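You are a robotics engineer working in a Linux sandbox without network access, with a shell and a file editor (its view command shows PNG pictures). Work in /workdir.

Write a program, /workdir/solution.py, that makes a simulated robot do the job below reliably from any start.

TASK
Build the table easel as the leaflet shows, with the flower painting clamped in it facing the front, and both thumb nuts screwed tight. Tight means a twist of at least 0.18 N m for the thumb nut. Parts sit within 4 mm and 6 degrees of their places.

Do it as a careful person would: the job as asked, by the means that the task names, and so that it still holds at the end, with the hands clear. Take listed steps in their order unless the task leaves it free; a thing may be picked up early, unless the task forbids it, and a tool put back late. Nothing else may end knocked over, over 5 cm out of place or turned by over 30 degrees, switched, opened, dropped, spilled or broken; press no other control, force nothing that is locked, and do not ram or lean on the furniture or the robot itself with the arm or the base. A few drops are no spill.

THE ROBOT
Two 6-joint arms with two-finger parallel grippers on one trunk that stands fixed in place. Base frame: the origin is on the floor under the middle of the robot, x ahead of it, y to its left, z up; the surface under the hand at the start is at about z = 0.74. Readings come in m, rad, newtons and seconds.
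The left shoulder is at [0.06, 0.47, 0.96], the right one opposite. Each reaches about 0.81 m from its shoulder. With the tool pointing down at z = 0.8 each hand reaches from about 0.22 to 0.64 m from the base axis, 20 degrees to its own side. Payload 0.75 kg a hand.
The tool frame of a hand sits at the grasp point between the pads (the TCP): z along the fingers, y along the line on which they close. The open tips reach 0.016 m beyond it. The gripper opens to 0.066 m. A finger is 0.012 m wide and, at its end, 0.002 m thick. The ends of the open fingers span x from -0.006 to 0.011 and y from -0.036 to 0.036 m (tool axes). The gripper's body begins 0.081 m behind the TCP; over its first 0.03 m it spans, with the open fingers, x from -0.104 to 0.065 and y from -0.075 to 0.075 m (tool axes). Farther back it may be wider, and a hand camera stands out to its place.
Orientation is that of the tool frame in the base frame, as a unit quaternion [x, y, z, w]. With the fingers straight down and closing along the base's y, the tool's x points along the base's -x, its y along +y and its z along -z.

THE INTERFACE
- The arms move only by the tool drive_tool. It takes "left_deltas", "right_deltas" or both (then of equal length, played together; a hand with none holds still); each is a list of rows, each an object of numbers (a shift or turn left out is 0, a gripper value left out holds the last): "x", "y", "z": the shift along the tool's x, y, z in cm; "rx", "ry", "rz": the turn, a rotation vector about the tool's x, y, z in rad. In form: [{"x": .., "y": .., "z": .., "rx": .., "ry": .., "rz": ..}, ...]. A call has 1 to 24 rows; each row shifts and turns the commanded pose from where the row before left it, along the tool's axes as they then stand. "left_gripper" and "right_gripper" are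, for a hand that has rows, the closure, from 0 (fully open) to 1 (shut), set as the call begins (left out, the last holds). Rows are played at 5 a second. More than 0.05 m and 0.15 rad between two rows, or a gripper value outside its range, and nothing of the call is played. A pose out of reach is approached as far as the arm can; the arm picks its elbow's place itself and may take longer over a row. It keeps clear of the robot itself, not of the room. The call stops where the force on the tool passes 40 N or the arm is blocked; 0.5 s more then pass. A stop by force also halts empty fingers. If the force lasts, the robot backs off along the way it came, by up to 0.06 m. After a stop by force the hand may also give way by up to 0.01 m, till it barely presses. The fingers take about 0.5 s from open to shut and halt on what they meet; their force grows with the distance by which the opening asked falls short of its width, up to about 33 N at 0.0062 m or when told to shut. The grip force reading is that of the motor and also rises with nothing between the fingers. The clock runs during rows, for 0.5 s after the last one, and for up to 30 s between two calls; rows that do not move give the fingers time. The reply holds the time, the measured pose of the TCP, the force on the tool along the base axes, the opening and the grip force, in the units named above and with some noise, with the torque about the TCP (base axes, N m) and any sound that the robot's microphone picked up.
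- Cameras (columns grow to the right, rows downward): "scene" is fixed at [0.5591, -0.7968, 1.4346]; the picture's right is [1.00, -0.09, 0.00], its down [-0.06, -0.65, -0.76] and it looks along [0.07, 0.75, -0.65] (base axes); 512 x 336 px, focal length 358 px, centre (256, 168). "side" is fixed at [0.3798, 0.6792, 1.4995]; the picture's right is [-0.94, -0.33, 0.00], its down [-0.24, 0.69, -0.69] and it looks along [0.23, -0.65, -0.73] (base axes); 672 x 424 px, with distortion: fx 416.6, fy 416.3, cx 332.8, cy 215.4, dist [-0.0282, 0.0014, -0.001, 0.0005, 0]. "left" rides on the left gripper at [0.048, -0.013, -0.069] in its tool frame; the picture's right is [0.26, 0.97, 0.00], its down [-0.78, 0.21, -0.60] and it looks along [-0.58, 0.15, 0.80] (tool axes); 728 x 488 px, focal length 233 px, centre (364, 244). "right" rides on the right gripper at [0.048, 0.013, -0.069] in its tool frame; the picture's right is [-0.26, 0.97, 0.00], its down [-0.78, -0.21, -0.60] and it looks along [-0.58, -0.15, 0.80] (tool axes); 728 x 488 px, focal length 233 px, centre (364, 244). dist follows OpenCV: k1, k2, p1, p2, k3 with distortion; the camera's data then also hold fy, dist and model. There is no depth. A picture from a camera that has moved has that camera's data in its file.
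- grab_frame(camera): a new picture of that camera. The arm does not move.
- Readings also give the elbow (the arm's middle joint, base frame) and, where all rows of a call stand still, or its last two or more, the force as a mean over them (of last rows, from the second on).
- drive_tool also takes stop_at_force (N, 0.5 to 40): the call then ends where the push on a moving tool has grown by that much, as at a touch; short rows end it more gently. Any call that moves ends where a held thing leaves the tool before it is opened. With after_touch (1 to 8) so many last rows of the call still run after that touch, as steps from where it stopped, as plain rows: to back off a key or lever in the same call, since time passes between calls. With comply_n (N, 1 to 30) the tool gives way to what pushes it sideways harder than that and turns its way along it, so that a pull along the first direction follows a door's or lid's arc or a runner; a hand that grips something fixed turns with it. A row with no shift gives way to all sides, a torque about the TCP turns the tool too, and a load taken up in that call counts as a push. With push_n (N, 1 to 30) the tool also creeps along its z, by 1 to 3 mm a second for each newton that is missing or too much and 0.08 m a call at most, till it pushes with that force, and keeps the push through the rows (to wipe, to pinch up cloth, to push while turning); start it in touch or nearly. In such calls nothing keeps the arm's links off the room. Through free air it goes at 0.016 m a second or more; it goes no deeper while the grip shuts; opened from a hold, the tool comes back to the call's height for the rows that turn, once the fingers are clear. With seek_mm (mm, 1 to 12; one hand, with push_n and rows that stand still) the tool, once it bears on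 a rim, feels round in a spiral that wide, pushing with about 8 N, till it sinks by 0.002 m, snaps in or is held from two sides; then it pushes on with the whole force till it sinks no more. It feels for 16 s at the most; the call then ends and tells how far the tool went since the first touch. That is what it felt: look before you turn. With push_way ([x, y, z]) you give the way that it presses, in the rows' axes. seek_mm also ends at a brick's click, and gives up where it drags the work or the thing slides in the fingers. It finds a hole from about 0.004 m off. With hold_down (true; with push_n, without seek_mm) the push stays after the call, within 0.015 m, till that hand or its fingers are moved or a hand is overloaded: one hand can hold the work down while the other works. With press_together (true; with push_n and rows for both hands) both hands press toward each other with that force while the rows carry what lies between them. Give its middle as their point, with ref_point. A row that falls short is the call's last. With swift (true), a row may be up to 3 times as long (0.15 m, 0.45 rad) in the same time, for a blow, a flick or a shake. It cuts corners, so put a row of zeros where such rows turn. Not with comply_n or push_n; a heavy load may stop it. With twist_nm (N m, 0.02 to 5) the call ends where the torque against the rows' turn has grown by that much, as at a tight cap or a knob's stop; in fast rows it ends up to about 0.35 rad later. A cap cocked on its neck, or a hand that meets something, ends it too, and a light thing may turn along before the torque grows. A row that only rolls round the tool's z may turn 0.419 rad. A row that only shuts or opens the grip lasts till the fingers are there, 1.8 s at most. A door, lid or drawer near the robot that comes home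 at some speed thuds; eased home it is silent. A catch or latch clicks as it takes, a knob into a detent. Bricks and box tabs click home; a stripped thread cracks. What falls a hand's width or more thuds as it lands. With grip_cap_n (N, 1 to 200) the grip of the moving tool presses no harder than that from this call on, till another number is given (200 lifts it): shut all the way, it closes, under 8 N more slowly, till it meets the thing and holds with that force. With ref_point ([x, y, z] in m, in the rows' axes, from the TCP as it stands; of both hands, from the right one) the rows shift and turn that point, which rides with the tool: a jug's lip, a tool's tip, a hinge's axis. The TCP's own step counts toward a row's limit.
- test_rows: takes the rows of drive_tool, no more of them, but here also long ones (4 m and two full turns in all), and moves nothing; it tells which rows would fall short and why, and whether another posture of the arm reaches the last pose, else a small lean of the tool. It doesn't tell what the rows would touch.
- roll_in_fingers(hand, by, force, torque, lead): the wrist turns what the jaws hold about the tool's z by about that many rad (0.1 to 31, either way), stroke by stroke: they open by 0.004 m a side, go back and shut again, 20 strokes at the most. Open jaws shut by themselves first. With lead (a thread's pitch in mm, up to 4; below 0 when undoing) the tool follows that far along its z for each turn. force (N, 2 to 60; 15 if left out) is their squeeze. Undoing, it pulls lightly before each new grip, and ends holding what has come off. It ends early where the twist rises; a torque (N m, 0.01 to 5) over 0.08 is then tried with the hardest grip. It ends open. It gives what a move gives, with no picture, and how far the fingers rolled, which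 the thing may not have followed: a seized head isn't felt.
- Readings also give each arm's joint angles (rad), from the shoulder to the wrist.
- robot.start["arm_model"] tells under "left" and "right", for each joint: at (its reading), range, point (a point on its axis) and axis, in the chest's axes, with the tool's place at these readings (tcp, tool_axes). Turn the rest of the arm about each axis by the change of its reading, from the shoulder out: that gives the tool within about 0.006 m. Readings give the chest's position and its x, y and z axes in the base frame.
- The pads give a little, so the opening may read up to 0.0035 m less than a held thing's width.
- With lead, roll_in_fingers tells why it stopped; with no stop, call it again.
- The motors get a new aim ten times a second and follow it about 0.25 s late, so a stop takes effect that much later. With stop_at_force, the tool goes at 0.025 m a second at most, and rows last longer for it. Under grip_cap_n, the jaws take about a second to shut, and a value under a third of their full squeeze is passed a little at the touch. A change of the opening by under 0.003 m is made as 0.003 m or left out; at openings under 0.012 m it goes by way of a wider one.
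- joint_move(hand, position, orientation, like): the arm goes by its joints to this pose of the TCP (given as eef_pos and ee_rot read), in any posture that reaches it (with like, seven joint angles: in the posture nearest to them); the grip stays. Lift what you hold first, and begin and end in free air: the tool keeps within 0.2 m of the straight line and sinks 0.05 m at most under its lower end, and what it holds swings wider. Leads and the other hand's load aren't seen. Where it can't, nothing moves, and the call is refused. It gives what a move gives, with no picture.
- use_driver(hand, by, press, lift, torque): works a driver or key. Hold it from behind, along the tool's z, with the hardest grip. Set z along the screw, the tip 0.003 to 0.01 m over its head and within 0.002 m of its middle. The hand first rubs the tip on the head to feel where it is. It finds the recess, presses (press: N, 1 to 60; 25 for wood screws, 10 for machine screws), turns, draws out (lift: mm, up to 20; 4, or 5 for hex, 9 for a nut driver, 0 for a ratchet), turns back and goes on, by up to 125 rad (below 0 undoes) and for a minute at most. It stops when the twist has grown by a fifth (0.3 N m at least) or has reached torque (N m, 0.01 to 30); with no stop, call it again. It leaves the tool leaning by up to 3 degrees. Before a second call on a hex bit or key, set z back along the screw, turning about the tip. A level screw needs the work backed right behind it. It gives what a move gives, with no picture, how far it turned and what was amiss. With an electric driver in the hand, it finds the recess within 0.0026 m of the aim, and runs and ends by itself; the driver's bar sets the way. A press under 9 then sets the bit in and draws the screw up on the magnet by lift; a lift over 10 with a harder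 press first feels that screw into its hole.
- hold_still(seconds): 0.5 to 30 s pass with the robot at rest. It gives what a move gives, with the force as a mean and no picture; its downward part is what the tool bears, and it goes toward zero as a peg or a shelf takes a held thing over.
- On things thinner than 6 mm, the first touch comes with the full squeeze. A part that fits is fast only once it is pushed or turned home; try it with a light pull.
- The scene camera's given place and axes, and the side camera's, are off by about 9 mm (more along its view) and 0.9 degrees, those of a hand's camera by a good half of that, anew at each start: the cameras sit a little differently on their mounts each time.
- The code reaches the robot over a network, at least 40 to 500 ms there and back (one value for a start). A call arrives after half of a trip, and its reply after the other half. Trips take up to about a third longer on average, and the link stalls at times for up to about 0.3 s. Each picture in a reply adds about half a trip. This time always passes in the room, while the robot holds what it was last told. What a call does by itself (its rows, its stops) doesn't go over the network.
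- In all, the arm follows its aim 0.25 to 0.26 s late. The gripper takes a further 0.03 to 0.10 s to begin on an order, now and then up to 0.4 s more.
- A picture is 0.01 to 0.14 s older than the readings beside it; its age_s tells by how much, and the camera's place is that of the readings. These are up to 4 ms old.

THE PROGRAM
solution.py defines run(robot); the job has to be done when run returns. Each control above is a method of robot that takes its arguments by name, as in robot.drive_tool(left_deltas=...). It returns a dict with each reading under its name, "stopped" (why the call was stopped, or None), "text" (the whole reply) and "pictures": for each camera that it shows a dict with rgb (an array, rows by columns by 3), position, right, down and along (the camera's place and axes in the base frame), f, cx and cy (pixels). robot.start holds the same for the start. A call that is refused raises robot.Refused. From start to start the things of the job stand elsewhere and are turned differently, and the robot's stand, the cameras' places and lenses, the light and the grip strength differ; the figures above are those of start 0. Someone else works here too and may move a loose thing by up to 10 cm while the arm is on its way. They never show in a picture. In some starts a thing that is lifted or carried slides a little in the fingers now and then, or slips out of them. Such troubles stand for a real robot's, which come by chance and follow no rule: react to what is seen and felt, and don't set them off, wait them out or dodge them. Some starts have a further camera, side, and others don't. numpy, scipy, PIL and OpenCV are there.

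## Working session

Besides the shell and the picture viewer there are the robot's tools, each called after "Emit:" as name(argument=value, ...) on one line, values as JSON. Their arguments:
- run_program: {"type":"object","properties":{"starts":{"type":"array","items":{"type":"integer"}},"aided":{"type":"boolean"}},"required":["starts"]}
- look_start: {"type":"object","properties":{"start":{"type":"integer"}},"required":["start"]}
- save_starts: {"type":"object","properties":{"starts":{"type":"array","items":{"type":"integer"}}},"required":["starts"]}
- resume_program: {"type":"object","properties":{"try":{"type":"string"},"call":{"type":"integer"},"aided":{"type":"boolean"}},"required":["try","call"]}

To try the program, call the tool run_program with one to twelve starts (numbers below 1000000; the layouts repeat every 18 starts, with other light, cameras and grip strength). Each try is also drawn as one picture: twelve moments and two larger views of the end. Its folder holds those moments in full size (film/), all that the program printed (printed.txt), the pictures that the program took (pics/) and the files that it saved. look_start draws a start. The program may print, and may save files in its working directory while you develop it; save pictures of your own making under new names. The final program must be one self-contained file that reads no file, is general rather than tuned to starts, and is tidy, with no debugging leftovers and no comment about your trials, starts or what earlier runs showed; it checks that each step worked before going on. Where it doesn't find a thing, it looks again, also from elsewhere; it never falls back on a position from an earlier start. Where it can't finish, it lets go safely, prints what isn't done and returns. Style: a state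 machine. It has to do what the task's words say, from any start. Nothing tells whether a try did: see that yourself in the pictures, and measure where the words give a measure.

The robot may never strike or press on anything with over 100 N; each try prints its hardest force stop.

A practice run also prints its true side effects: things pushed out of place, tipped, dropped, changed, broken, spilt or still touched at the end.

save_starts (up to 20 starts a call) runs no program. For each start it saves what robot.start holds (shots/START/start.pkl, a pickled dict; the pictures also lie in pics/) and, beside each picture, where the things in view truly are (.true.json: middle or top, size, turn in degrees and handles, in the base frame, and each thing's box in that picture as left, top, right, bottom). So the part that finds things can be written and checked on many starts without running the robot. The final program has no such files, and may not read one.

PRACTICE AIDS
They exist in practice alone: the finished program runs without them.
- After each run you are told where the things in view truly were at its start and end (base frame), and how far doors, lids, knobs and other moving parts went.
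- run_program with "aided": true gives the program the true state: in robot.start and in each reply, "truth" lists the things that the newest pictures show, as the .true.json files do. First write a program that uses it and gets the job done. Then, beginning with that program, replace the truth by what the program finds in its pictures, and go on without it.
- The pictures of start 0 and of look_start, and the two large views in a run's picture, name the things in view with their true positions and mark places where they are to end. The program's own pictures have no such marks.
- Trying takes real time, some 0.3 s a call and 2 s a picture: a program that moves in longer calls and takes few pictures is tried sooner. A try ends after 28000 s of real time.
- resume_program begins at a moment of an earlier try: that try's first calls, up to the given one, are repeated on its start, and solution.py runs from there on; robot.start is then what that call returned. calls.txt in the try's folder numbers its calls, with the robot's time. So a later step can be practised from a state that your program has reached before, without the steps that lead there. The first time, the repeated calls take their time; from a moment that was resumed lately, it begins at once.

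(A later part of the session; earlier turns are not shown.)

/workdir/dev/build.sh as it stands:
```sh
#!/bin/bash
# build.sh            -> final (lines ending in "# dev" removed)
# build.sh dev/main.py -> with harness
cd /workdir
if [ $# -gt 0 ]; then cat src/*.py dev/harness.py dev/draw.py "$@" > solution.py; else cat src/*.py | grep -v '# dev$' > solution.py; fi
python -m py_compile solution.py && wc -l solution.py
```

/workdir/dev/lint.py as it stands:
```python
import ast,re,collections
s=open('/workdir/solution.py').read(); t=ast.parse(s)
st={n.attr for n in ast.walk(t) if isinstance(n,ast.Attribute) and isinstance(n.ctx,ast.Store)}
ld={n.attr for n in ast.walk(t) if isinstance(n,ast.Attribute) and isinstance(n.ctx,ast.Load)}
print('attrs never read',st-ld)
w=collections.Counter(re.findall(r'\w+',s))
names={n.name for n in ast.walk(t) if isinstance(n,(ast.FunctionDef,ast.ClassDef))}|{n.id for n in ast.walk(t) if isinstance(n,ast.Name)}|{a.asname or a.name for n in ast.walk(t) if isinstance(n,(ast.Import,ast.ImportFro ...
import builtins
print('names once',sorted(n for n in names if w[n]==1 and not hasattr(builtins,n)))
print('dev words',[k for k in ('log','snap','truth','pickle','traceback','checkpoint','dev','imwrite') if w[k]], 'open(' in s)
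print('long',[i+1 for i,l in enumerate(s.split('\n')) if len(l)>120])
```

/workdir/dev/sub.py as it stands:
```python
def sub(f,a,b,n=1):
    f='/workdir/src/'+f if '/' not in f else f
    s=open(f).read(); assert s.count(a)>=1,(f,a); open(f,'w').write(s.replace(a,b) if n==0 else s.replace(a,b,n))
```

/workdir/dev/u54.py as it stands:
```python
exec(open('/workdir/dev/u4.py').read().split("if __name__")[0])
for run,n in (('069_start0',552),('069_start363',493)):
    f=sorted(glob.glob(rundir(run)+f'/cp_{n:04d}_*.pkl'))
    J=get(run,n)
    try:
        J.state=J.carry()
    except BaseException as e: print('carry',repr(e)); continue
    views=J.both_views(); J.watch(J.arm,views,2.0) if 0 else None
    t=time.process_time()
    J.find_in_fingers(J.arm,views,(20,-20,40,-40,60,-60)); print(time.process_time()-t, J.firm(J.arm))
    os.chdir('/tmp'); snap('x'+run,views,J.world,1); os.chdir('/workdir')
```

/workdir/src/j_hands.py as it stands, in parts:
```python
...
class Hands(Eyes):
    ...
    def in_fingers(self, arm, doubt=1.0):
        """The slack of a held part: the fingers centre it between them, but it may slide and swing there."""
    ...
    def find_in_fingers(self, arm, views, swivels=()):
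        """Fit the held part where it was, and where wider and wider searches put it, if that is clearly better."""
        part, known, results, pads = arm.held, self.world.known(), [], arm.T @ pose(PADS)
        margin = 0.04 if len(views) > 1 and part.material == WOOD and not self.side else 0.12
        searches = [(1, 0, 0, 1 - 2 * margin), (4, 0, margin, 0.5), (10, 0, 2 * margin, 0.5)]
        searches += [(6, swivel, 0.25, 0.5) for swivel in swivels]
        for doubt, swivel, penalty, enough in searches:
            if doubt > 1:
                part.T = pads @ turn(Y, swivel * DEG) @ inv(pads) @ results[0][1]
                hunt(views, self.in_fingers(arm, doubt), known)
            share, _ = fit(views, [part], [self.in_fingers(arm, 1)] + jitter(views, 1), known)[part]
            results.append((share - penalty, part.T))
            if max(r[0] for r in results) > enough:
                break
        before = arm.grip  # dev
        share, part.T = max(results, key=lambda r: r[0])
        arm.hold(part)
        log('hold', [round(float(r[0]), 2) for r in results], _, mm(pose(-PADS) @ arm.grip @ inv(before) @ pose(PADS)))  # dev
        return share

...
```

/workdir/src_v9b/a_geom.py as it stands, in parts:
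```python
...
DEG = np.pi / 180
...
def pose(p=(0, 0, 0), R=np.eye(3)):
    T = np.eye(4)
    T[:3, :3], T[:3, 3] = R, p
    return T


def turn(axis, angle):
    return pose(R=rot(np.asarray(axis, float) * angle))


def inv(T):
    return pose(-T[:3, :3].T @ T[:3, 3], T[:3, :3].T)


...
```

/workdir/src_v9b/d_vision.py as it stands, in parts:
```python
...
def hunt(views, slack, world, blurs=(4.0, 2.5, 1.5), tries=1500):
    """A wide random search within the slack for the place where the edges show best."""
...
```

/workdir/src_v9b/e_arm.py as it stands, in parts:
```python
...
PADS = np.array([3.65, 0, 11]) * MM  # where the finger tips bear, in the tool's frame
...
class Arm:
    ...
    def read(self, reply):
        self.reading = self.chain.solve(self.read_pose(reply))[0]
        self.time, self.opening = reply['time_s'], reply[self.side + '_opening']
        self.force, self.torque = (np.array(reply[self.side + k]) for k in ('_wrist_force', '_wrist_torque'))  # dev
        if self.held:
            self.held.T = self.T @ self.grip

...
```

```bash
cd /workdir; grep -E "==|TROUBLE|plan|spot|set down|at grasp|hold|resumed|END" runs/070_start344/log.txt | cut -c1-170 | head -50; ls /tmp/*x069*
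```

```text
[199] resumed /workdir/runs/069_start344/cp_0199_choose1@4863_3834_3907_10423_5960_-1867_8546.pkl 5
[199] == choose1 t=471 
[199] == spot1 t=471 
[203] spot upright 0.92 [-0.4  0.8  1.2] 0.25
[204] == choose1 t=494 
[204] plan upright right inf 15.12 -4 [  0.   0. 170.] [ 0.   1.   0.2  1.  -0.   0.1  0.1  0.2 -1. ]
[204] == take1 t=494 true-model [ 2. -4. -3.]
[221] at grasp [ 0.2 -0.3 -0.8 -0.3 -0.1  0.2]
[225] hold [0.94] 182 [-0.1  0.5  0.4 -0.5  0.6 -0.2]
[226] == set_down1 t=562 true-model [ 1. -6. -1.]
[226] set down upright [ 554.  -337.   767.7  -85.9  -32.7  -38.1]
[235] == choose1 t=610 
[235] == spot1 t=610 
[239] spot upright 0.96 [-5.2  7.  -2.8] 1.41
[240] == choose1 t=619 
[240] plan upright right 0.77 inf 0 [  0.   0. 150.] [ 0.   1.   0.1  1.  -0.   0.   0.   0.1 -1. ]
[240] == take1 t=619 true-model [ 2. -4. -5.]
[250] at grasp [-0.2  0.4 -0.1 -0.2  0.4  0.1]
[253] hold [0.97] 147 [-0.1 -0.9  0.9  0.6  0.5  0.5]
[254] == carry1 t=649 true-model [ 2. -8. -1.]
[261] == align1 t=679 
[275] == enter1 t=691 true-model [ 3. -3.  2.]
[296] == insert1 t=712 
[310] == release1 t=727 
[312] == check1 t=731 
[319] == choose2 t=749 
[319] == spot2 t=749 
[324] spot stop pin 0.87 [-0.3 -0.4  0.5] 0.81
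[325] == choose2 t=772 
[325] plan stop pin right 1.72 inf 0 [ 0.  0. 27.] [ 0.1 -0.9 -0.4 -1.  -0.2  0.  -0.1  0.4 -0.9]
[325] == take2 t=772 true-model [ 2. -1. -1.]
[336] at grasp [ 0.4  0.3 -0.2  0.7 -0.4 -0. ]
[338] == carry2 t=806 true-model [ 3. -2. -1.]
[345] == align2 t=835 
[352] == enter2 t=839 true-model [ 2. -3.  1.]
[359] == insert2 t=847 
[372] == release2 t=860 
[374] == check2 t=864 
[380] END choose setbacks 1 t=883 cpu 156
/tmp/0503_x069_start363.jpg
/tmp/0562_x069_start0.jpg
```

View /tmp/0562_x069_start0.jpg

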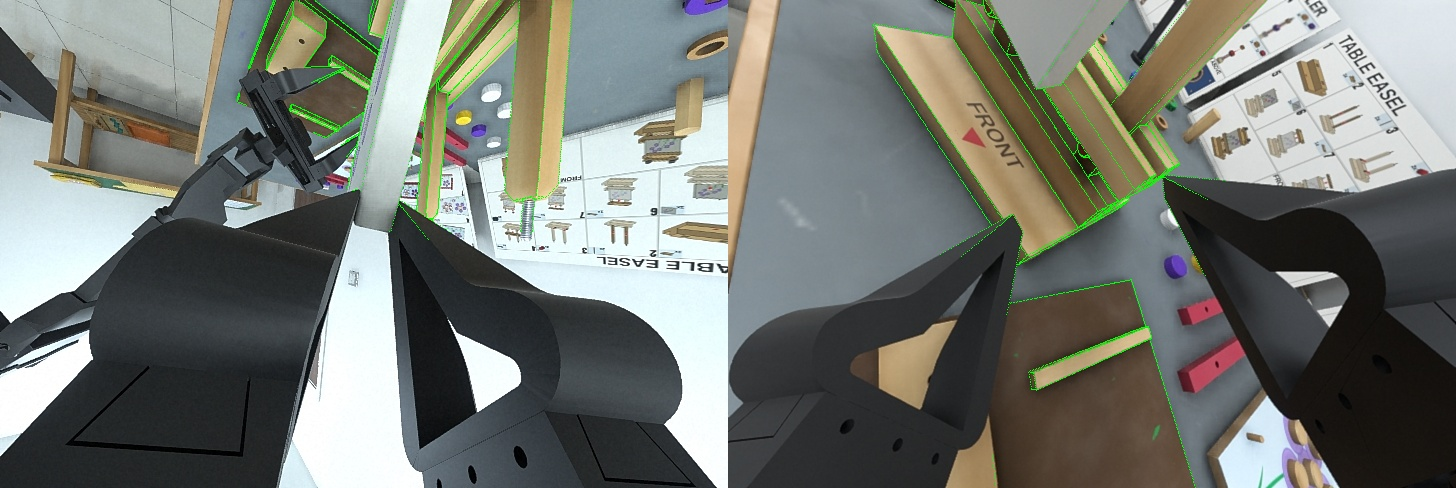

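```bash
cd /workdir; cat > /tmp/p2.py <<'E'
exec(open('/workdir/dev/sub.py').read())
sub('j_hands.py', """        searches = [(1, 0, 0, 1 - 2 * margin), (4, 0, margin, 0.5), (10, 0, 2 * margin, 0.5)]
        searches += [(6, swivel, 0.25, 0.5) for swivel in swivels]
        for doubt, swivel, penalty, enough in searches:
            if doubt > 1:
                part.T = pads @ turn(Y, swivel * DEG) @ inv(pads) @ results[0][1]
                hunt(views, self.in_fingers(arm, doubt), known)
""", """        searches = [(1, None, 0, 1 - 2 * margin), (4, None, margin, 0.5), (4, 0, margin, 0.5), (10, 0, 2 * margin, 0.5)]
        for doubt, swivel, penalty, enough in searches + [(6, swivel, 0.25, 0.5) for swivel in swivels]:
            if swivel is not None:
                part.T = pads @ turn(Y, swivel * DEG) @ pose(-PADS) @ arm.grip
            if doubt > 1:
                hunt(views, self.in_fingers(arm, doubt), known)
""")
E
python /tmp/p2.py; sed -n '/def find_in_fingers/,/def firm/p' src/j_hands.py; dev/build.sh dev/main.py; echo "8 choose6" > dev/stop.txt; python dev/u54.py
```

```text
    def find_in_fingers(self, arm, views, swivels=()):
        """Fit the held part where it was, and where wider and wider searches put it, if that is clearly better."""
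        part, known, results, pads = arm.held, self.world.known(), [], arm.T @ pose(PADS)
        margin = 0.04 if len(views) > 1 and part.material == WOOD and not self.side else 0.12
        searches = [(1, None, 0, 1 - 2 * margin), (4, None, margin, 0.5), (4, 0, margin, 0.5), (10, 0, 2 * margin, 0.5)]
        for doubt, swivel, penalty, enough in searches + [(6, swivel, 0.25, 0.5) for swivel in swivels]:
            if swivel is not None:
                part.T = pads @ turn(Y, swivel * DEG) @ pose(-PADS) @ arm.grip
            if doubt > 1:
                hunt(views, self.in_fingers(arm, doubt), known)
            share, _ = fit(views, [part], [self.in_fingers(arm, 1)] + jitter(views, 1), known)[part]
            results.append((share - penalty, part.T))
            if max(r[0] for r in results) > enough:
                break
        before = arm.grip  # dev
        share, part.T = max(results, key=lambda r: r[0])
        arm.hold(part)
        log('hold', [round(float(r[0]), 2) for r in results], _, mm(pose(-PADS) @ arm.grip @ inv(before) @ pose(PADS)))  # dev
        return share

    def examine(self, arm):
        """Find a held part that may have swivelled far, with the other hand's camera on the whole of it."""
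        part = arm.held
        toward = unit(arm.other.chain.shoulder - part.middle()) + 0.6 * Z
        view = self.look(arm.other, part.corners(), 0.28, toward, 0.6, but=[part], floor=TABLE_Z + 0.1)
        views = [arm.view()] + [view] * bool(view)
        self.find_in_fingers(arm, views, (20, -20, 40, -40, 60, -60))
        snap('held', views, self.world, 2)  # dev

    def firm(self, arm):
2912 solution.py
[553] glance 0.72 [0.7 0.2 0.5]
[553] carry 1.82 0 [-37.3  19.7  93.1 -41.4  21.5  58.8]
[553] raised 4
[562] hold [0.13, 0.68] 232 [ 1.2 -0.1  0.4 -6.5 14.3  1. ]
0.5254732839999985 True
[494] glance 0.79 [-1.6  2.8 -1.2]
[494] carry 1.45 0 [ -36.    20.7  100.1 -101.1   19.6  -64. ]
[494] raised 3
[503] hold [0.1, 0.17, 0.02, -0.09, -0.12, 0.35, -0.03, -0.25, -0.09, -0.25] 0 [ -3.7   0.6   0.4   5.8 -22.   -0.8]
2.2761892460000013 False
```

Emit:
resume_program(try="069_start0", call=552, aided=true)

```text
start 0: the program ran to its end; ended at 1456 s after 50 calls; force stops 0; side effects: none; picture: runs/071_start0/film.png
truly, at the start (base frame, m): easel upright middle [0.557, -0.282, 0.763], turned -180.0 degrees; stop pin middle [0.454, -0.152, 0.765], turned 72.0 degrees; easel upright middle [0.621, -0.281, 0.763], turned -180.0 degrees; stop pin middle [0.51, -0.133, 0.757], turned 164.0 degrees; easel ledge middle [0.478, 0.291, 0.761], turned -93.0 degrees; flower painting middle [0.674, 0.28, 0.808], turned -93.0 degrees; canvas clamp middle [0.559, 0.286, 0.757], turned -93.0 degrees; head rail middle [0.625, 0.283, 0.755], turned -93.0 degrees; thumb nut middle [0.487, -0.307, 0.756], turned 90.0 degrees; thumb nut middle [0.507, -0.417, 0.756], turned 84.0 degrees; upright board middle [0.549, -0.281, 0.754], turned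 -90.0 degrees; easel base middle [0.594, -0.005, 0.765], turned -90.0 degrees
truly, at the end (base frame, m): easel upright middle [0.544, 0.063, 0.876], turned -66.0 degrees; stop pin middle [0.588, -0.048, 0.815], turned -67.0 degrees; easel upright middle [0.593, -0.046, 0.875], turned -66.0 degrees; stop pin middle [0.537, 0.06, 0.815], turned -61.0 degrees; easel ledge middle [0.562, 0.006, 0.834], turned -66.0 degrees; flower painting middle [0.554, 0.003, 0.895], turned -66.0 degrees; canvas clamp middle [0.563, 0.286, 0.757], turned -92.0 degrees; head rail middle [0.63, 0.283, 0.755], turned -92.0 degrees; thumb nut middle [0.487, -0.307, 0.756], turned 90.0 degrees; thumb nut middle [0.507, -0.417, 0.756], turned 84.0 degrees; upright board middle [0.549, -0.281, 0.754], turned -90.0 degrees; rail board middle [0.574, 0.285, 0.754], turned -92.0 degrees
```

```bash
cd /workdir; grep -vE "  in " runs/071_start0/log.txt | cut -c1-170 | head -50; dev/build.sh; python dev/lint.py; cp solution.py dev/final_v10.py; rm -rf src_v10; cp -r src src_v10; df -h /workdir | tail -1
```

```text
[552] resumed /workdir/runs/069_start0/cp_0552_carry5@13118_6773_3682_9061_3770_-3930_10418.pkl 2
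[552] == carry5 t=1309 true-model [ 4. -4.  1.]
[553] glance 0.71 [0.7 0.2 0.5]
[553] carry 1.82 0 [-37.3  19.7  93.1 -41.4  21.5  58.8]
[553] raised 4
[560] == align5 t=1354 
[562] hold [0.2, 0.71] 214 [-3.8  0.3  0.3 -6.3 14.7  0.8]
[562] see [-18.7  30.6  42.   15.1  -2.9   5.5] ba58/214 le69/325 up84/154 up77/145 st76/10 st69/10 pa70/135 14.0
[566] see [-1.5 -0.  16.5 -1.1 -0.1 -0.5] ba60/200 le65/176 up51/78 up16/3 st75/9 st55/6 pa95/162 14.0
[569] see [-1.5 -0.  17.2 -0.5 -0.3 -0.5] ba57/200 le67/176 up59/78 st75/9 st60/7 pa94/164 14.0
[570] == enter5 t=1366 true-model [ 4. -5.  0.]
[570]   way 0.32 3.3
[578] see [-0.2  2.1  4.2  1.4  0.5 -0.1] ba61/200 le82/175 up53/75 st72/8 st61/10 pa95/113 14.0
[578] == insert5 t=1376 
[584] == centre5 t=1386 
[587] centred [-0.6  0.1  1.2  0.  -0.1 -0.1]
[587] == release5 t=1390 
[589] == check5 t=1394 
[591] locate painting 0 0.66 109 [-2.2 -0.   0.3 -0.1  0.2 -1.4]
[601] locate painting 0 0.8 192 [ 1.   0.6  0.3 -0.3 -1.5 -0.3]
[601] locate painting 0 0.78 196 [ 1.  -5.8  0.3 -0.2 -1.4 -0.3]
[601] locate painting 0 0.78 193 [ 1.1  7.6  0.3 -0.2 -1.4 -0.3]
[601] locate painting 0 0.54 219 [-0.1 -0.5  0.7 -0.8 -1.5 -1.8]
[601] locate painting 0 0.53 212 [ 1.5  1.8 -0.1  0.9 -1.1  2.8]
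[601] locate painting 0 0.79 195 [ 0.8  1.   0.3 -0.2 -0.4 -0.4]
[601] locate painting 0 0.79 194 [ 0.8 -5.7  0.5 -0.2 -0.5 -0.4]
[601] locate painting 0 0.78 195 [ 0.9  7.6  0.3 -0.2 -0.4 -0.4]
[601] locate painting 0 0.53 186 [ 1.5 -3.9  0.4 -0.8 -1.3 -4.8]
[601] locate painting 0 0.53 208 [ 1.5  1.9 -0.1  0.8 -0.2  2.6]
[601] locate painting 0 0.42 221 [-1.   0.1  9.4 -0.4 -0.8  0.4]
[601] locate painting 0 0.48 213 [-0.5 -6.5  8.4 -0.9  0.6 -0.4]
[601] locate painting 0 0.43 213 [-0.9  6.5  8.7 -0.7 -0.2 -0.2]
[601] locate painting 0 0.25 247 [-2.1 -0.5 10.5 -1.3  2.  -0.7]
[601] locate painting 0 0.3 222 [-0.9  0.7  9.7 -1.2 -0.4 -0.6]
[601] trace 0.8 [ 1.   0.6  0.3 -0.3 -1.5 -0.3] [(0.8, 1), (0.75, 1), (0.75, 1), (0.51, 13), (0.5, -12), (0.79, 1), (0.76, 1), (0.75, 1), (0.5, 10), (0.5, -12), (0.42, 0)
[602] END choose setbacks 1 t=1455 cpu 50
2714 solution.py
attrs never read set()
names once ['__len__']
dev words [] False
long []
/dev/vda        252G  5.8G   76G   8% /
```

Emit:
run_program(starts=[376,377,378,379,380,381,382,383,384,385,386,387], aided=false)

```text
start 376: the program ran to its end; ended at 2939 s after 1224 calls; force stops 0; side effects: none; picture: runs/072_start376/film.png
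truly, at the start (base frame, m): easel upright middle [0.554, -0.351, 0.763], turned -177.0 degrees; stop pin middle [0.515, -0.235, 0.755], turned -90.0 degrees; easel upright middle [0.618, -0.347, 0.763], turned -177.0 degrees; stop pin middle [0.446, -0.409, 0.757], turned 127.0 degrees; easel ledge middle [0.46, 0.316, 0.761], turned -72.0 degrees; flower painting middle [0.675, 0.248, 0.808], turned -87.0 degrees; canvas clamp middle [0.56, 0.241, 0.757], turned -87.0 degrees; head rail middle [0.626, 0.245, 0.755], turned -87.0 degrees; thumb nut middle [0.482, -0.352, 0.756], turned 73.0 degrees; thumb nut middle [0.508, -0.473, 0.756], turned -125.0 degrees; upright board middle [0.546, -0.351, 0.754], turned -87.0 degrees
truly, at the end (base frame, m): easel upright middle [0.541, 0.021, 0.875], turned -67.0 degrees; stop pin middle [0.582, -0.091, 0.815], turned -71.0 degrees; easel upright middle [0.588, -0.089, 0.875], turned -67.0 degrees; stop pin middle [0.535, 0.019, 0.815], turned -67.0 degrees; easel ledge middle [0.558, -0.037, 0.834], turned -67.0 degrees; flower painting middle [0.549, -0.042, 0.895], turned -67.0 degrees; canvas clamp middle [0.558, -0.037, 0.958], turned -67.0 degrees; head rail middle [0.564, -0.034, 0.987], turned -67.0 degrees; thumb nut middle [0.588, -0.089, 1.002], turned 39.0 degrees; thumb nut middle [0.541, 0.021, 1.002], turned -135.0 degrees; upright board middle [0.546, -0.351, 0.754], turned -87.0 degrees; rail board middle [0.573, 0.242, 0.754], turned -85.0 degrees
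The easel is built and both thumb nuts are tight.

start 377: the program ran to its end; ended at 2925 s after 1119 calls; force stops 0; side effects: none; picture: runs/072_start377/film.png
truly, at the start (base frame, m): easel upright middle [0.515, -0.232, 0.763], turned 178.0 degrees; stop pin middle [0.446, -0.212, 0.765], turned 174.0 degrees; easel upright middle [0.579, -0.234, 0.763], turned 178.0 degrees; stop pin middle [0.399, -0.279, 0.757], turned -80.0 degrees; easel ledge middle [0.433, 0.303, 0.761], turned -93.0 degrees; flower painting middle [0.629, 0.291, 0.808], turned -93.0 degrees; canvas clamp middle [0.514, 0.298, 0.757], turned -93.0 degrees; head rail middle [0.581, 0.294, 0.755], turned -93.0 degrees; thumb nut middle [0.452, -0.302, 0.756], turned -138.0 degrees; thumb nut middle [0.441, -0.367, 0.756], turned 104.0 degrees; upright board middle [0.507, -0.231, 0.754], turned -92.0 degrees; easel base middle [0.544, 0.045, 0.765], turned -90.0 degrees; rail board middle [0.525, 0.298, 0.754], turned -93.0 degrees; violet bottle cap middle [0.681, -0.084, 0.746], turned -21.0 degrees
truly, at the end (base frame, m): easel upright middle [0.516, 0.102, 0.876], turned -72.0 degrees; stop pin middle [0.547, -0.014, 0.815], turned -68.0 degrees; easel upright middle [0.553, -0.012, 0.876], turned -72.0 degrees; stop pin middle [0.511, 0.1, 0.815], turned 103.0 degrees; easel ledge middle [0.528, 0.043, 0.834], turned -72.0 degrees; flower painting middle [0.517, 0.039, 0.894], turned -73.0 degrees; canvas clamp middle [0.526, 0.042, 0.958], turned -72.0 degrees; head rail middle [0.534, 0.044, 0.987], turned -72.0 degrees; thumb nut middle [0.551, -0.012, 1.002], turned -93.0 degrees; thumb nut middle [0.515, 0.101, 1.002], turned 84.0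 degrees; rail board middle [0.524, 0.298, 0.754], turned -94.0 degrees; upright board middle [0.507, -0.231, 0.754], turned -92.0 degrees; cork ring middle [0.709, 0.355, 0.744], turned 90.0 degrees; cork ring middle [0.694, 0.275, 0.744], turned 90.0 degrees
take: the clamp is no longer where it was
The easel is built and both thumb nuts are tight.

start 378: the program ran to its end; ended at 3204 s after 1242 calls; force stops 0; side effects: none; picture: runs/072_start378/film.png
truly, at the start (base frame, m): easel upright middle [0.557, -0.282, 0.763], turned -180.0 degrees; stop pin middle [0.454, -0.152, 0.765], turned 72.0 degrees; easel upright middle [0.621, -0.281, 0.763], turned -180.0 degrees; stop pin middle [0.51, -0.133, 0.757], turned 164.0 degrees; easel ledge middle [0.478, 0.291, 0.761], turned -93.0 degrees; flower painting middle [0.674, 0.28, 0.808], turned -93.0 degrees; canvas clamp middle [0.559, 0.286, 0.757], turned -93.0 degrees; head rail middle [0.625, 0.283, 0.755], turned -93.0 degrees; thumb nut middle [0.487, -0.307, 0.756], turned 90.0 degrees; thumb nut middle [0.507, -0.417, 0.756], turned 84.0 degrees; upright board middle [0.549, -0.281, 0.754], turned -90.0 degrees; easel base middle [0.594, -0.005, 0.765], turned -90.0 degrees; yellow print cap middle [0.769, 0.705, 0.746], turned -39.0 degrees; roller axle middle [0.824, 0.605, 0.763], turned 180.0 degrees
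truly, at the end (base frame, m): easel upright middle [0.545, 0.066, 0.876], turned -66.0 degrees; stop pin middle [0.587, -0.046, 0.815], turned 112.0 degrees; easel upright middle [0.592, -0.044, 0.876], turned -67.0 degrees; stop pin middle [0.539, 0.064, 0.815], turned -64.0 degrees; easel ledge middle [0.562, 0.008, 0.834], turned -67.0 degrees; flower painting middle [0.552, 0.004, 0.895], turned -67.0 degrees; canvas clamp middle [0.561, 0.008, 0.958], turned -67.0 degrees; head rail middle [0.568, 0.01, 0.987], turned -67.0 degrees; thumb nut middle [0.591, -0.044, 1.002], turned 75.0 degrees; thumb nut middle [0.544, 0.065, 1.002], turned 38.0 degrees; upright board middle [0.549, -0.281, 0.754], turned -90.0 degrees; rail board middle [0.57, 0.286, 0.754], turned -93.0 degrees
The easel is built and both thumb nuts are tight.

start 379: the program ran to its end; ended at 3146 s after 1218 calls; force stops 0; side effects: none; picture: runs/072_start379/film.png
truly, at the start (base frame, m): easel upright middle [0.556, -0.3, 0.763], turned -176.0 degrees; stop pin middle [0.501, -0.166, 0.765], turned -100.0 degrees; easel upright middle [0.619, -0.296, 0.763], turned -176.0 degrees; stop pin middle [0.458, -0.159, 0.757], turned 137.0 degrees; easel ledge middle [0.47, 0.279, 0.761], turned -88.0 degrees; flower painting middle [0.666, 0.285, 0.808], turned -88.0 degrees; canvas clamp middle [0.551, 0.281, 0.757], turned -88.0 degrees; head rail middle [0.617, 0.283, 0.755], turned -88.0 degrees; thumb nut middle [0.494, -0.31, 0.756], turned -108.0 degrees; thumb nut middle [0.498, -0.427, 0.756], turned 2.0 degrees; upright board middle [0.548, -0.3, 0.754], turned -86.0 degrees; easel base middle [0.594, -0.005, 0.765], turned -90.0 degrees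; violet bottle cap middle [0.731, -0.134, 0.746], turned -21.0 degrees
truly, at the end (base frame, m): easel upright middle [0.548, 0.066, 0.875], turned -68.0 degrees; stop pin middle [0.543, 0.064, 0.815], turned -72.0 degrees; easel upright middle [0.593, -0.045, 0.875], turned -69.0 degrees; stop pin middle [0.586, -0.048, 0.815], turned 113.0 degrees; easel ledge middle [0.564, 0.008, 0.834], turned -68.0 degrees; flower painting middle [0.556, 0.003, 0.895], turned -68.0 degrees; canvas clamp middle [0.563, 0.008, 0.958], turned -68.0 degrees; head rail middle [0.57, 0.01, 0.987], turned -68.0 degrees; thumb nut middle [0.592, -0.045, 1.002], turned -159.0 degrees; thumb nut middle [0.548, 0.066, 1.002], turned -21.0 degrees; upright board middle [0.548, -0.3, 0.754], turned -86.0 degrees; rail board middle [0.561, 0.282, 0.754], turned -88.0 degrees
The easel is built and both thumb nuts are tight.

start 380: the program ran to its end; ended at 3156 s after 1327 calls; force stops 0; side effects: none; picture: runs/072_start380/film.png
truly, at the start (base frame, m): easel upright middle [0.551, -0.224, 0.763], turned 176.0 degrees; stop pin middle [0.433, -0.296, 0.757], turned -103.0 degrees; easel upright middle [0.615, -0.228, 0.763], turned 176.0 degrees; stop pin middle [0.44, -0.35, 0.765], turned 61.0 degrees; easel ledge middle [0.487, 0.348, 0.761], turned -94.0 degrees; flower painting middle [0.682, 0.336, 0.808], turned -94.0 degrees; canvas clamp middle [0.568, 0.343, 0.757], turned -94.0 degrees; head rail middle [0.634, 0.339, 0.755], turned -94.0 degrees; thumb nut middle [0.463, -0.251, 0.756], turned -36.0 degrees; thumb nut middle [0.475, -0.312, 0.756], turned 86.0 degrees; upright board middle [0.543, -0.223, 0.754], turned -94.0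 degrees; rail board middle [0.578, 0.342, 0.754], turned -94.0 degrees; easel base middle [0.594, 0.045, 0.765], turned -90.0 degrees
truly, at the end (base frame, m): easel upright middle [0.536, 0.102, 0.876], turned -67.0 degrees; stop pin middle [0.531, 0.1, 0.815], turned 111.0 degrees; easel upright middle [0.583, -0.008, 0.876], turned -67.0 degrees; stop pin middle [0.577, -0.01, 0.815], turned 109.0 degrees; easel ledge middle [0.553, 0.044, 0.834], turned -67.0 degrees; flower painting middle [0.545, 0.041, 0.895], turned -67.0 degrees; canvas clamp middle [0.552, 0.044, 0.958], turned -67.0 degrees; head rail middle [0.559, 0.047, 0.987], turned -67.0 degrees; thumb nut middle [0.535, 0.102, 1.002], turned 17.0 degrees; thumb nut middle [0.582, -0.008, 1.002], turned 16.0 degrees; rail board middle [0.582, 0.341, 0.754], turned -91.0 degrees; upright board middle [0.543, -0.223, 0.754], turned -94.0 degrees
The easel is built and both thumb nuts are tight.

start 381: the program ran to its end; ended at 3500 s after 1244 calls; force stops 0; side effects: none; picture: runs/072_start381/film.png
truly, at the start (base frame, m): easel upright middle [0.541, -0.294, 0.763], turned -176.0 degrees; stop pin middle [0.486, -0.193, 0.767], turned -117.0 degrees; easel upright middle [0.605, -0.289, 0.763], turned -176.0 degrees; stop pin middle [0.575, -0.14, 0.757], turned 136.0 degrees; easel ledge middle [0.482, 0.269, 0.761], turned -86.0 degrees; flower painting middle [0.678, 0.281, 0.808], turned -86.0 degrees; canvas clamp middle [0.563, 0.274, 0.757], turned -86.0 degrees; head rail middle [0.629, 0.278, 0.755], turned -86.0 degrees; thumb nut middle [0.462, -0.294, 0.756], turned 151.0 degrees; thumb nut middle [0.477, -0.39, 0.756], turned 94.0 degrees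; upright board middle [0.533, -0.294, 0.754], turned -86.0 degrees; easel base middle [0.594, -0.005, 0.765], turned -90.0 degrees; violet bottle cap middle [0.731, -0.134, 0.746], turned -21.0 degrees
truly, at the end (base frame, m): easel upright middle [0.535, 0.068, 0.876], turned -66.0 degrees; stop pin middle [0.578, -0.044, 0.815], turned 111.0 degrees; easel upright middle [0.583, -0.042, 0.876], turned -66.0 degrees; stop pin middle [0.53, 0.065, 0.815], turned -61.0 degrees; easel ledge middle [0.553, 0.01, 0.834], turned -66.0 degrees; flower painting middle [0.543, 0.005, 0.895], turned -67.0 degrees; canvas clamp middle [0.551, 0.01, 0.958], turned -66.0 degrees; head rail middle [0.558, 0.013, 0.987], turned -67.0 degrees; thumb nut middle [0.582, -0.042, 1.002], turned 54.0 degrees; thumb nut middle [0.534, 0.067, 1.002], turned 29.0 degrees; upright board middle [0.533, -0.294, 0.754], turned -86.0 degrees; rail board middle [0.575, 0.275, 0.754], turned -86.0 degrees
enter: the stop pin has turned too far in the fingers
The easel is built and both thumb nuts are tight.

start 382: the program ran to its end; ended at 3068 s after 1123 calls; force stops 0; side effects: none; picture: runs/072_start382/film.png
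truly, at the start (base frame, m): easel upright middle [0.507, -0.223, 0.763], turned -176.0 degrees; stop pin middle [0.397, -0.106, 0.765], turned 139.0 degrees; easel upright middle [0.571, -0.219, 0.763], turned -176.0 degrees; stop pin middle [0.466, -0.168, 0.765], turned 30.0 degrees; easel ledge middle [0.412, 0.295, 0.761], turned -93.0 degrees; flower painting middle [0.608, 0.285, 0.808], turned -93.0 degrees; canvas clamp middle [0.493, 0.291, 0.757], turned -93.0 degrees; head rail middle [0.559, 0.287, 0.755], turned -93.0 degrees; thumb nut middle [0.419, -0.237, 0.756], turned -135.0 degrees; thumb nut middle [0.409, -0.377, 0.754], turned 119.0 degrees; upright board middle [0.499, -0.223, 0.754], turned -86.0 degrees; easel base middle [0.544, 0.045, 0.765], turned -90.0 degrees; rail board middle [0.503, 0.29, 0.754], turned -93.0 degrees
truly, at the end (base frame, m): easel upright middle [0.503, 0.101, 0.876], turned -69.0 degrees; stop pin middle [0.54, -0.012, 0.815], turned 126.0 degrees; easel upright middle [0.545, -0.01, 0.876], turned -70.0 degrees; stop pin middle [0.497, 0.099, 0.815], turned 111.0 degrees; easel ledge middle [0.517, 0.043, 0.834], turned -69.0 degrees; flower painting middle [0.507, 0.04, 0.895], turned -69.0 degrees; canvas clamp middle [0.516, 0.043, 0.958], turned -69.0 degrees; head rail middle [0.523, 0.045, 0.987], turned -69.0 degrees; thumb nut middle [0.544, -0.011, 1.002], turned 89.0 degrees; thumb nut middle [0.501, 0.101, 1.002], turned -119.0 degrees; rail board middle [0.503, 0.29, 0.754], turned -93.0 degrees; upright board middle [0.499, -0.223, 0.754], turned -86.0 degrees; cork ring middle [0.709, 0.355, 0.744], turned 90.0 degrees
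take: the clamp has left the fingers
The easel is built and both thumb nuts are tight.

start 383: the program ran to its end; ended at 3689 s after 1420 calls; force stops 0; side effects: none; picture: runs/072_start383/film.png
truly, at the start (base frame, m): easel upright middle [0.505, -0.213, 0.763], turned 175.0 degrees; stop pin middle [0.397, -0.146, 0.757], turned 74.0 degrees; easel upright middle [0.569, -0.218, 0.763], turned 175.0 degrees; stop pin middle [0.402, -0.083, 0.757], turned 121.0 degrees; easel ledge middle [0.409, 0.34, 0.761], turned -92.0 degrees; flower painting middle [0.605, 0.331, 0.808], turned -92.0 degrees; canvas clamp middle [0.49, 0.336, 0.757], turned -92.0 degrees; head rail middle [0.55, 0.401, 0.755], turned -95.0 degrees; thumb nut middle [0.454, -0.208, 0.756], turned 157.0 degrees; thumb nut middle [0.435, -0.277, 0.756], turned 10.0 degrees; easel base middle [0.544, 0.095, 0.765], turned -90.0 degrees; rail board middle [0.501, 0.336, 0.754], turned -92.0 degrees; violet print cap middle [0.709, 0.235, 0.746], turned -90.0 degrees; white bottle cap middle [0.709, 0.031, 0.746], turned 77.0 degrees; cork ring middle [0.694, 0.325, 0.744], turned 90.0 degrees; violet bottle cap middle [0.681, -0.034, 0.746], turned -21.0 degrees
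truly, at the end (base frame, m): easel upright middle [0.564, 0.03, 0.875], turned -68.0 degrees; stop pin middle [0.558, 0.028, 0.815], turned 113.0 degrees; easel upright middle [0.516, 0.14, 0.875], turned -67.0 degrees; stop pin middle [0.51, 0.137, 0.815], turned -66.0 degrees; easel ledge middle [0.533, 0.082, 0.834], turned -67.0 degrees; flower painting middle [0.526, 0.078, 0.895], turned -66.0 degrees; canvas clamp middle [0.533, 0.082, 0.958], turned -67.0 degrees; head rail middle [0.54, 0.085, 0.987], turned 113.0 degrees; thumb nut middle [0.564, 0.03, 1.002], turned 92.0 degrees; thumb nut middle [0.516, 0.14, 1.002], turned 38.0 degrees; rail board middle [0.5, 0.336, 0.754], turned -92.0 degrees; upright board middle [0.497, -0.212, 0.754], turned -95.0 degrees; cork ring middle [0.694, 0.325, 0.744], turned 90.0 degrees; cork ring middle [0.709, 0.405, 0.744], turned 90.0 degrees; easel base middle [0.536, 0.083, 0.765], turned -67.0 degrees
take: the upright has left the fingers
carry: the clamp has left the fingers
align: the head rail has slid to the very tips of the fingers
The easel is built and both thumb nuts are tight.

start 384: the program ran to its end; ended at 3286 s after 1302 calls; force stops 0; side effects: none; picture: runs/072_start384/film.png
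truly, at the start (base frame, m): easel upright middle [0.552, -0.249, 0.763], turned 175.0 degrees; stop pin middle [0.465, -0.12, 0.766], turned 158.0 degrees; easel upright middle [0.616, -0.255, 0.763], turned 175.0 degrees; stop pin middle [0.436, -0.226, 0.757], turned 144.0 degrees; easel ledge middle [0.461, 0.364, 0.761], turned 80.0 degrees; flower painting middle [0.661, 0.3, 0.808], turned -97.0 degrees; canvas clamp middle [0.547, 0.315, 0.757], turned -97.0 degrees; head rail middle [0.613, 0.306, 0.755], turned -97.0 degrees; thumb nut middle [0.481, -0.268, 0.756], turned 85.0 degrees; thumb nut middle [0.463, -0.318, 0.756], turned 160.0 degrees; upright board middle [0.544, -0.248, 0.754], turned -95.0 degrees; easel base middle [0.594, 0.045, 0.765], turned -90.0 degrees
truly, at the end (base frame, m): easel upright middle [0.544, 0.098, 0.876], turned -69.0 degrees; stop pin middle [0.581, -0.016, 0.815], turned 111.0 degrees; easel upright middle [0.587, -0.014, 0.876], turned -69.0 degrees; stop pin middle [0.539, 0.096, 0.815], turned 110.0 degrees; easel ledge middle [0.559, 0.039, 0.834], turned -69.0 degrees; flower painting middle [0.549, 0.036, 0.895], turned -69.0 degrees; canvas clamp middle [0.557, 0.039, 0.958], turned -69.0 degrees; head rail middle [0.564, 0.042, 0.987], turned -69.0 degrees; thumb nut middle [0.543, 0.098, 1.002], turned 129.0 degrees; thumb nut middle [0.586, -0.014, 1.002], turned -140.0 degrees; rail board middle [0.558, 0.313, 0.754], turned -97.0 degrees; upright board middle [0.545, -0.248, 0.754], turned -95.0 degrees
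take: the ledge is no longer where it was
take: the ledge is no longer where it was
The easel is built and both thumb nuts are tight.

start 385: the program ran to its end; ended at 3157 s after 1166 calls; force stops 0; side effects: none; picture: runs/072_start385/film.png
truly, at the start (base frame, m): easel upright middle [0.437, -0.217, 0.763], turned -179.0 degrees; stop pin middle [0.34, -0.133, 0.767], turned 177.0 degrees; easel upright middle [0.501, -0.216, 0.763], turned -179.0 degrees; stop pin middle [0.556, -0.184, 0.757], turned 32.0 degrees; easel ledge middle [0.349, 0.332, 0.761], turned -91.0 degrees; flower painting middle [0.545, 0.328, 0.808], turned -91.0 degrees; canvas clamp middle [0.43, 0.331, 0.757], turned -91.0 degrees; head rail middle [0.496, 0.329, 0.755], turned -91.0 degrees; thumb nut middle [0.382, -0.229, 0.756], turned 49.0 degrees; thumb nut middle [0.381, -0.356, 0.756], turned -18.0 degrees; rail board middle [0.44, 0.33, 0.754], turned -91.0 degrees; easel base middle [0.494, 0.045, 0.765], turned -90.0 degrees; upright board middle [0.429, -0.216, 0.754], turned -89.0 degrees; cork ring middle [0.644, 0.275, 0.744], turned 90.0 degrees; violet print cap middle [0.659, 0.185, 0.746], turned -90.0 degrees; cork ring middle [0.659, 0.355, 0.744], turned 90.0 degrees
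truly, at the end (base frame, m): easel upright middle [0.484, 0.111, 0.876], turned -72.0 degrees; stop pin middle [0.514, -0.005, 0.815], turned 102.0 degrees; easel upright middle [0.52, -0.003, 0.876], turned -73.0 degrees; stop pin middle [0.478, 0.109, 0.815], turned 106.0 degrees; easel ledge middle [0.495, 0.051, 0.834], turned -73.0 degrees; flower painting middle [0.484, 0.048, 0.894], turned -72.0 degrees; canvas clamp middle [0.494, 0.051, 0.957], turned -73.0 degrees; head rail middle [0.5, 0.053, 0.987], turned -73.0 degrees; thumb nut middle [0.518, -0.004, 1.002], turned -92.0 degrees; thumb nut middle [0.483, 0.11, 1.002], turned -149.0 degrees; rail board middle [0.44, 0.33, 0.754], turned -91.0 degrees; upright board middle [0.43, -0.216, 0.754], turned -89.0 degrees; cork ring middle [0.659, 0.355, 0.744], turned 90.0 degrees; cork ring middle [0.644, 0.275, 0.744], turned 90.0 degrees; peg picture board middle [0.694, -0.415, 0.754], turned -90.0 degrees
The easel is built and both thumb nuts are tight.

start 386: the program ran to its end; ended at 3393 s after 1182 calls; force stops 0; side effects: none; picture: runs/072_start386/film.png
truly, at the start (base frame, m): easel upright middle [0.453, -0.244, 0.763], turned 178.0 degrees; stop pin middle [0.345, -0.107, 0.757], turned 118.0 degrees; easel upright middle [0.517, -0.247, 0.763], turned 178.0 degrees; stop pin middle [0.553, -0.173, 0.757], turned 151.0 degrees; easel ledge middle [0.341, 0.279, 0.759], turned 90.0 degrees; flower painting middle [0.577, 0.28, 0.808], turned -89.0 degrees; canvas clamp middle [0.462, 0.279, 0.757], turned -89.0 degrees; head rail middle [0.528, 0.28, 0.755], turned -89.0 degrees; thumb nut middle [0.382, -0.265, 0.756], turned 88.0 degrees; thumb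 nut middle [0.392, -0.351, 0.756], turned 60.0 degrees; easel base middle [0.494, 0.045, 0.765], turned -90.0 degrees; upright board middle [0.445, -0.243, 0.754], turned -92.0 degrees; rail board middle [0.472, 0.279, 0.754], turned -89.0 degrees; violet print cap middle [0.659, 0.185, 0.746], turned -90.0 degrees; violet bottle cap middle [0.631, -0.084, 0.746], turned -21.0 degrees; cork ring middle [0.644, 0.275, 0.744], turned 90.0 degrees
truly, at the end (base frame, m): easel upright middle [0.486, 0.1, 0.876], turned -71.0 degrees; stop pin middle [0.48, 0.097, 0.815], turned 108.0 degrees; easel upright middle [0.524, -0.014, 0.876], turned -72.0 degrees; stop pin middle [0.518, -0.015, 0.815], turned -74.0 degrees; easel ledge middle [0.498, 0.041, 0.834], turned -71.0 degrees; flower painting middle [0.49, 0.037, 0.895], turned -72.0 degrees; canvas clamp middle [0.498, 0.041, 0.958], turned -71.0 degrees; head rail middle [0.506, 0.043, 0.987], turned -72.0 degrees; thumb nut middle [0.525, -0.013, 1.002], turned 99.0 degrees; thumb nut middle [0.487, 0.1, 1.002], turned -60.0 degrees; rail board middle [0.472, 0.279, 0.754], turned -89.0 degrees; upright board middle [0.445, -0.243, 0.754], turned -92.0 degrees; cork ring middle [0.659, 0.355, 0.744], turned 90.0 degrees; cork ring middle [0.644, 0.275, 0.744], turned 90.0 degrees; peg picture board middle [0.694, -0.415, 0.754], turned -90.0 degrees
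The easel is built and both thumb nuts are tight.

start 387: the program ran to its end; ended at 2045 s after 620 calls; force stops 0; side effects: none; picture: runs/072_start387/film.png
truly, at the start (base frame, m): easel upright middle [0.551, -0.247, 0.763], turned -177.0 degrees; stop pin middle [0.505, -0.123, 0.765], turned 23.0 degrees; easel upright middle [0.615, -0.244, 0.763], turned -177.0 degrees; stop pin middle [0.649, -0.205, 0.757], turned 13.0 degrees; easel ledge middle [0.459, 0.276, 0.761], turned -76.0 degrees; flower painting middle [0.666, 0.317, 0.808], turned -91.0 degrees; canvas clamp middle [0.551, 0.319, 0.757], turned -91.0 degrees; head rail middle [0.617, 0.318, 0.755], turned -91.0 degrees; thumb nut middle [0.476, -0.264, 0.756], turned 35.0 degrees; thumb nut middle [0.47, -0.329, 0.756], turned 157.0 degrees; easel base middle [0.594, 0.045, 0.765], turned -90.0 degrees; rail board middle [0.561, 0.319, 0.754], turned -91.0 degrees; violet print cap middle [0.759, 0.185, 0.746], turned -90.0 degrees; upright board middle [0.543, -0.247, 0.754], turned -87.0 degrees; white bottle cap middle [0.759, -0.019, 0.746], turned 77.0 degrees; cork ring middle [0.744, 0.275, 0.744], turned 90.0 degrees
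truly, at the end (base frame, m): easel upright middle [0.538, 0.096, 0.875], turned -66.0 degrees; stop pin middle [0.532, 0.094, 0.815], turned 111.0 degrees; easel upright middle [0.587, -0.014, 0.875], turned -66.0 degrees; stop pin middle [0.5, -0.169, 0.754], turned 14.0 degrees; easel ledge middle [0.459, 0.276, 0.761], turned -76.0 degrees; flower painting middle [0.666, 0.317, 0.808], turned -91.0 degrees; canvas clamp middle [0.551, 0.319, 0.757], turned -91.0 degrees; head rail middle [0.617, 0.318, 0.755], turned -91.0 degrees; thumb nut middle [0.476, -0.264, 0.756], turned 35.0 degrees; thumb nut middle [0.47, -0.329, 0.756], turned 157.0 degrees; upright board middle [0.543, -0.247, 0.754], turned -87.0 degrees; rail board middle [0.561, 0.319, 0.754], turned -91.0 degrees
carry: the stop pin has left the fingers
choose: no arm can bring the stop pin to its place
choose: no arm can bring the stop pin to its place
choose: no arm can bring the stop pin to its place
choose: no arm can bring the stop pin to its place
choose: no arm can bring the stop pin to its place
choose: no arm can bring the stop pin to its place
choose: no arm can bring the stop pin to its place
choose: no arm can bring the stop pin to its place
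choose: no arm can bring the stop pin to its place
choose: no arm can bring the stop pin to its place
choose: no arm can bring the stop pin to its place
choose: no arm can bring the stop pin to its place
choose: no arm can bring the stop pin to its place
choose: no arm can bring the stop pin to its place
choose: no arm can bring the stop pin to its place
choose: no arm can bring the stop pin to its place
choose: no arm can bring the stop pin to its place
choose: no arm can bring the stop pin to its place
choose: no arm can bring the stop pin to its place
choose: no arm can bring the stop pin to its place
choose: no arm can bring the stop pin to its place
choose: no arm can bring the stop pin to its place
choose: no arm can bring the stop pin to its place
choose: no arm can bring the stop pin to its place
choose: no arm can bring the stop pin to its place
choose: no arm can bring the stop pin to its place
choose: no arm can bring the stop pin to its place
choose: no arm can bring the stop pin to its place
choose: no arm can bring the stop pin to its place
Not done: place the stop pin, place the ledge, place the painting, place the clamp, place the head rail, place the thumb nut, place the thumb nut, tighten a thumb nut, tighten a thumb nut
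```

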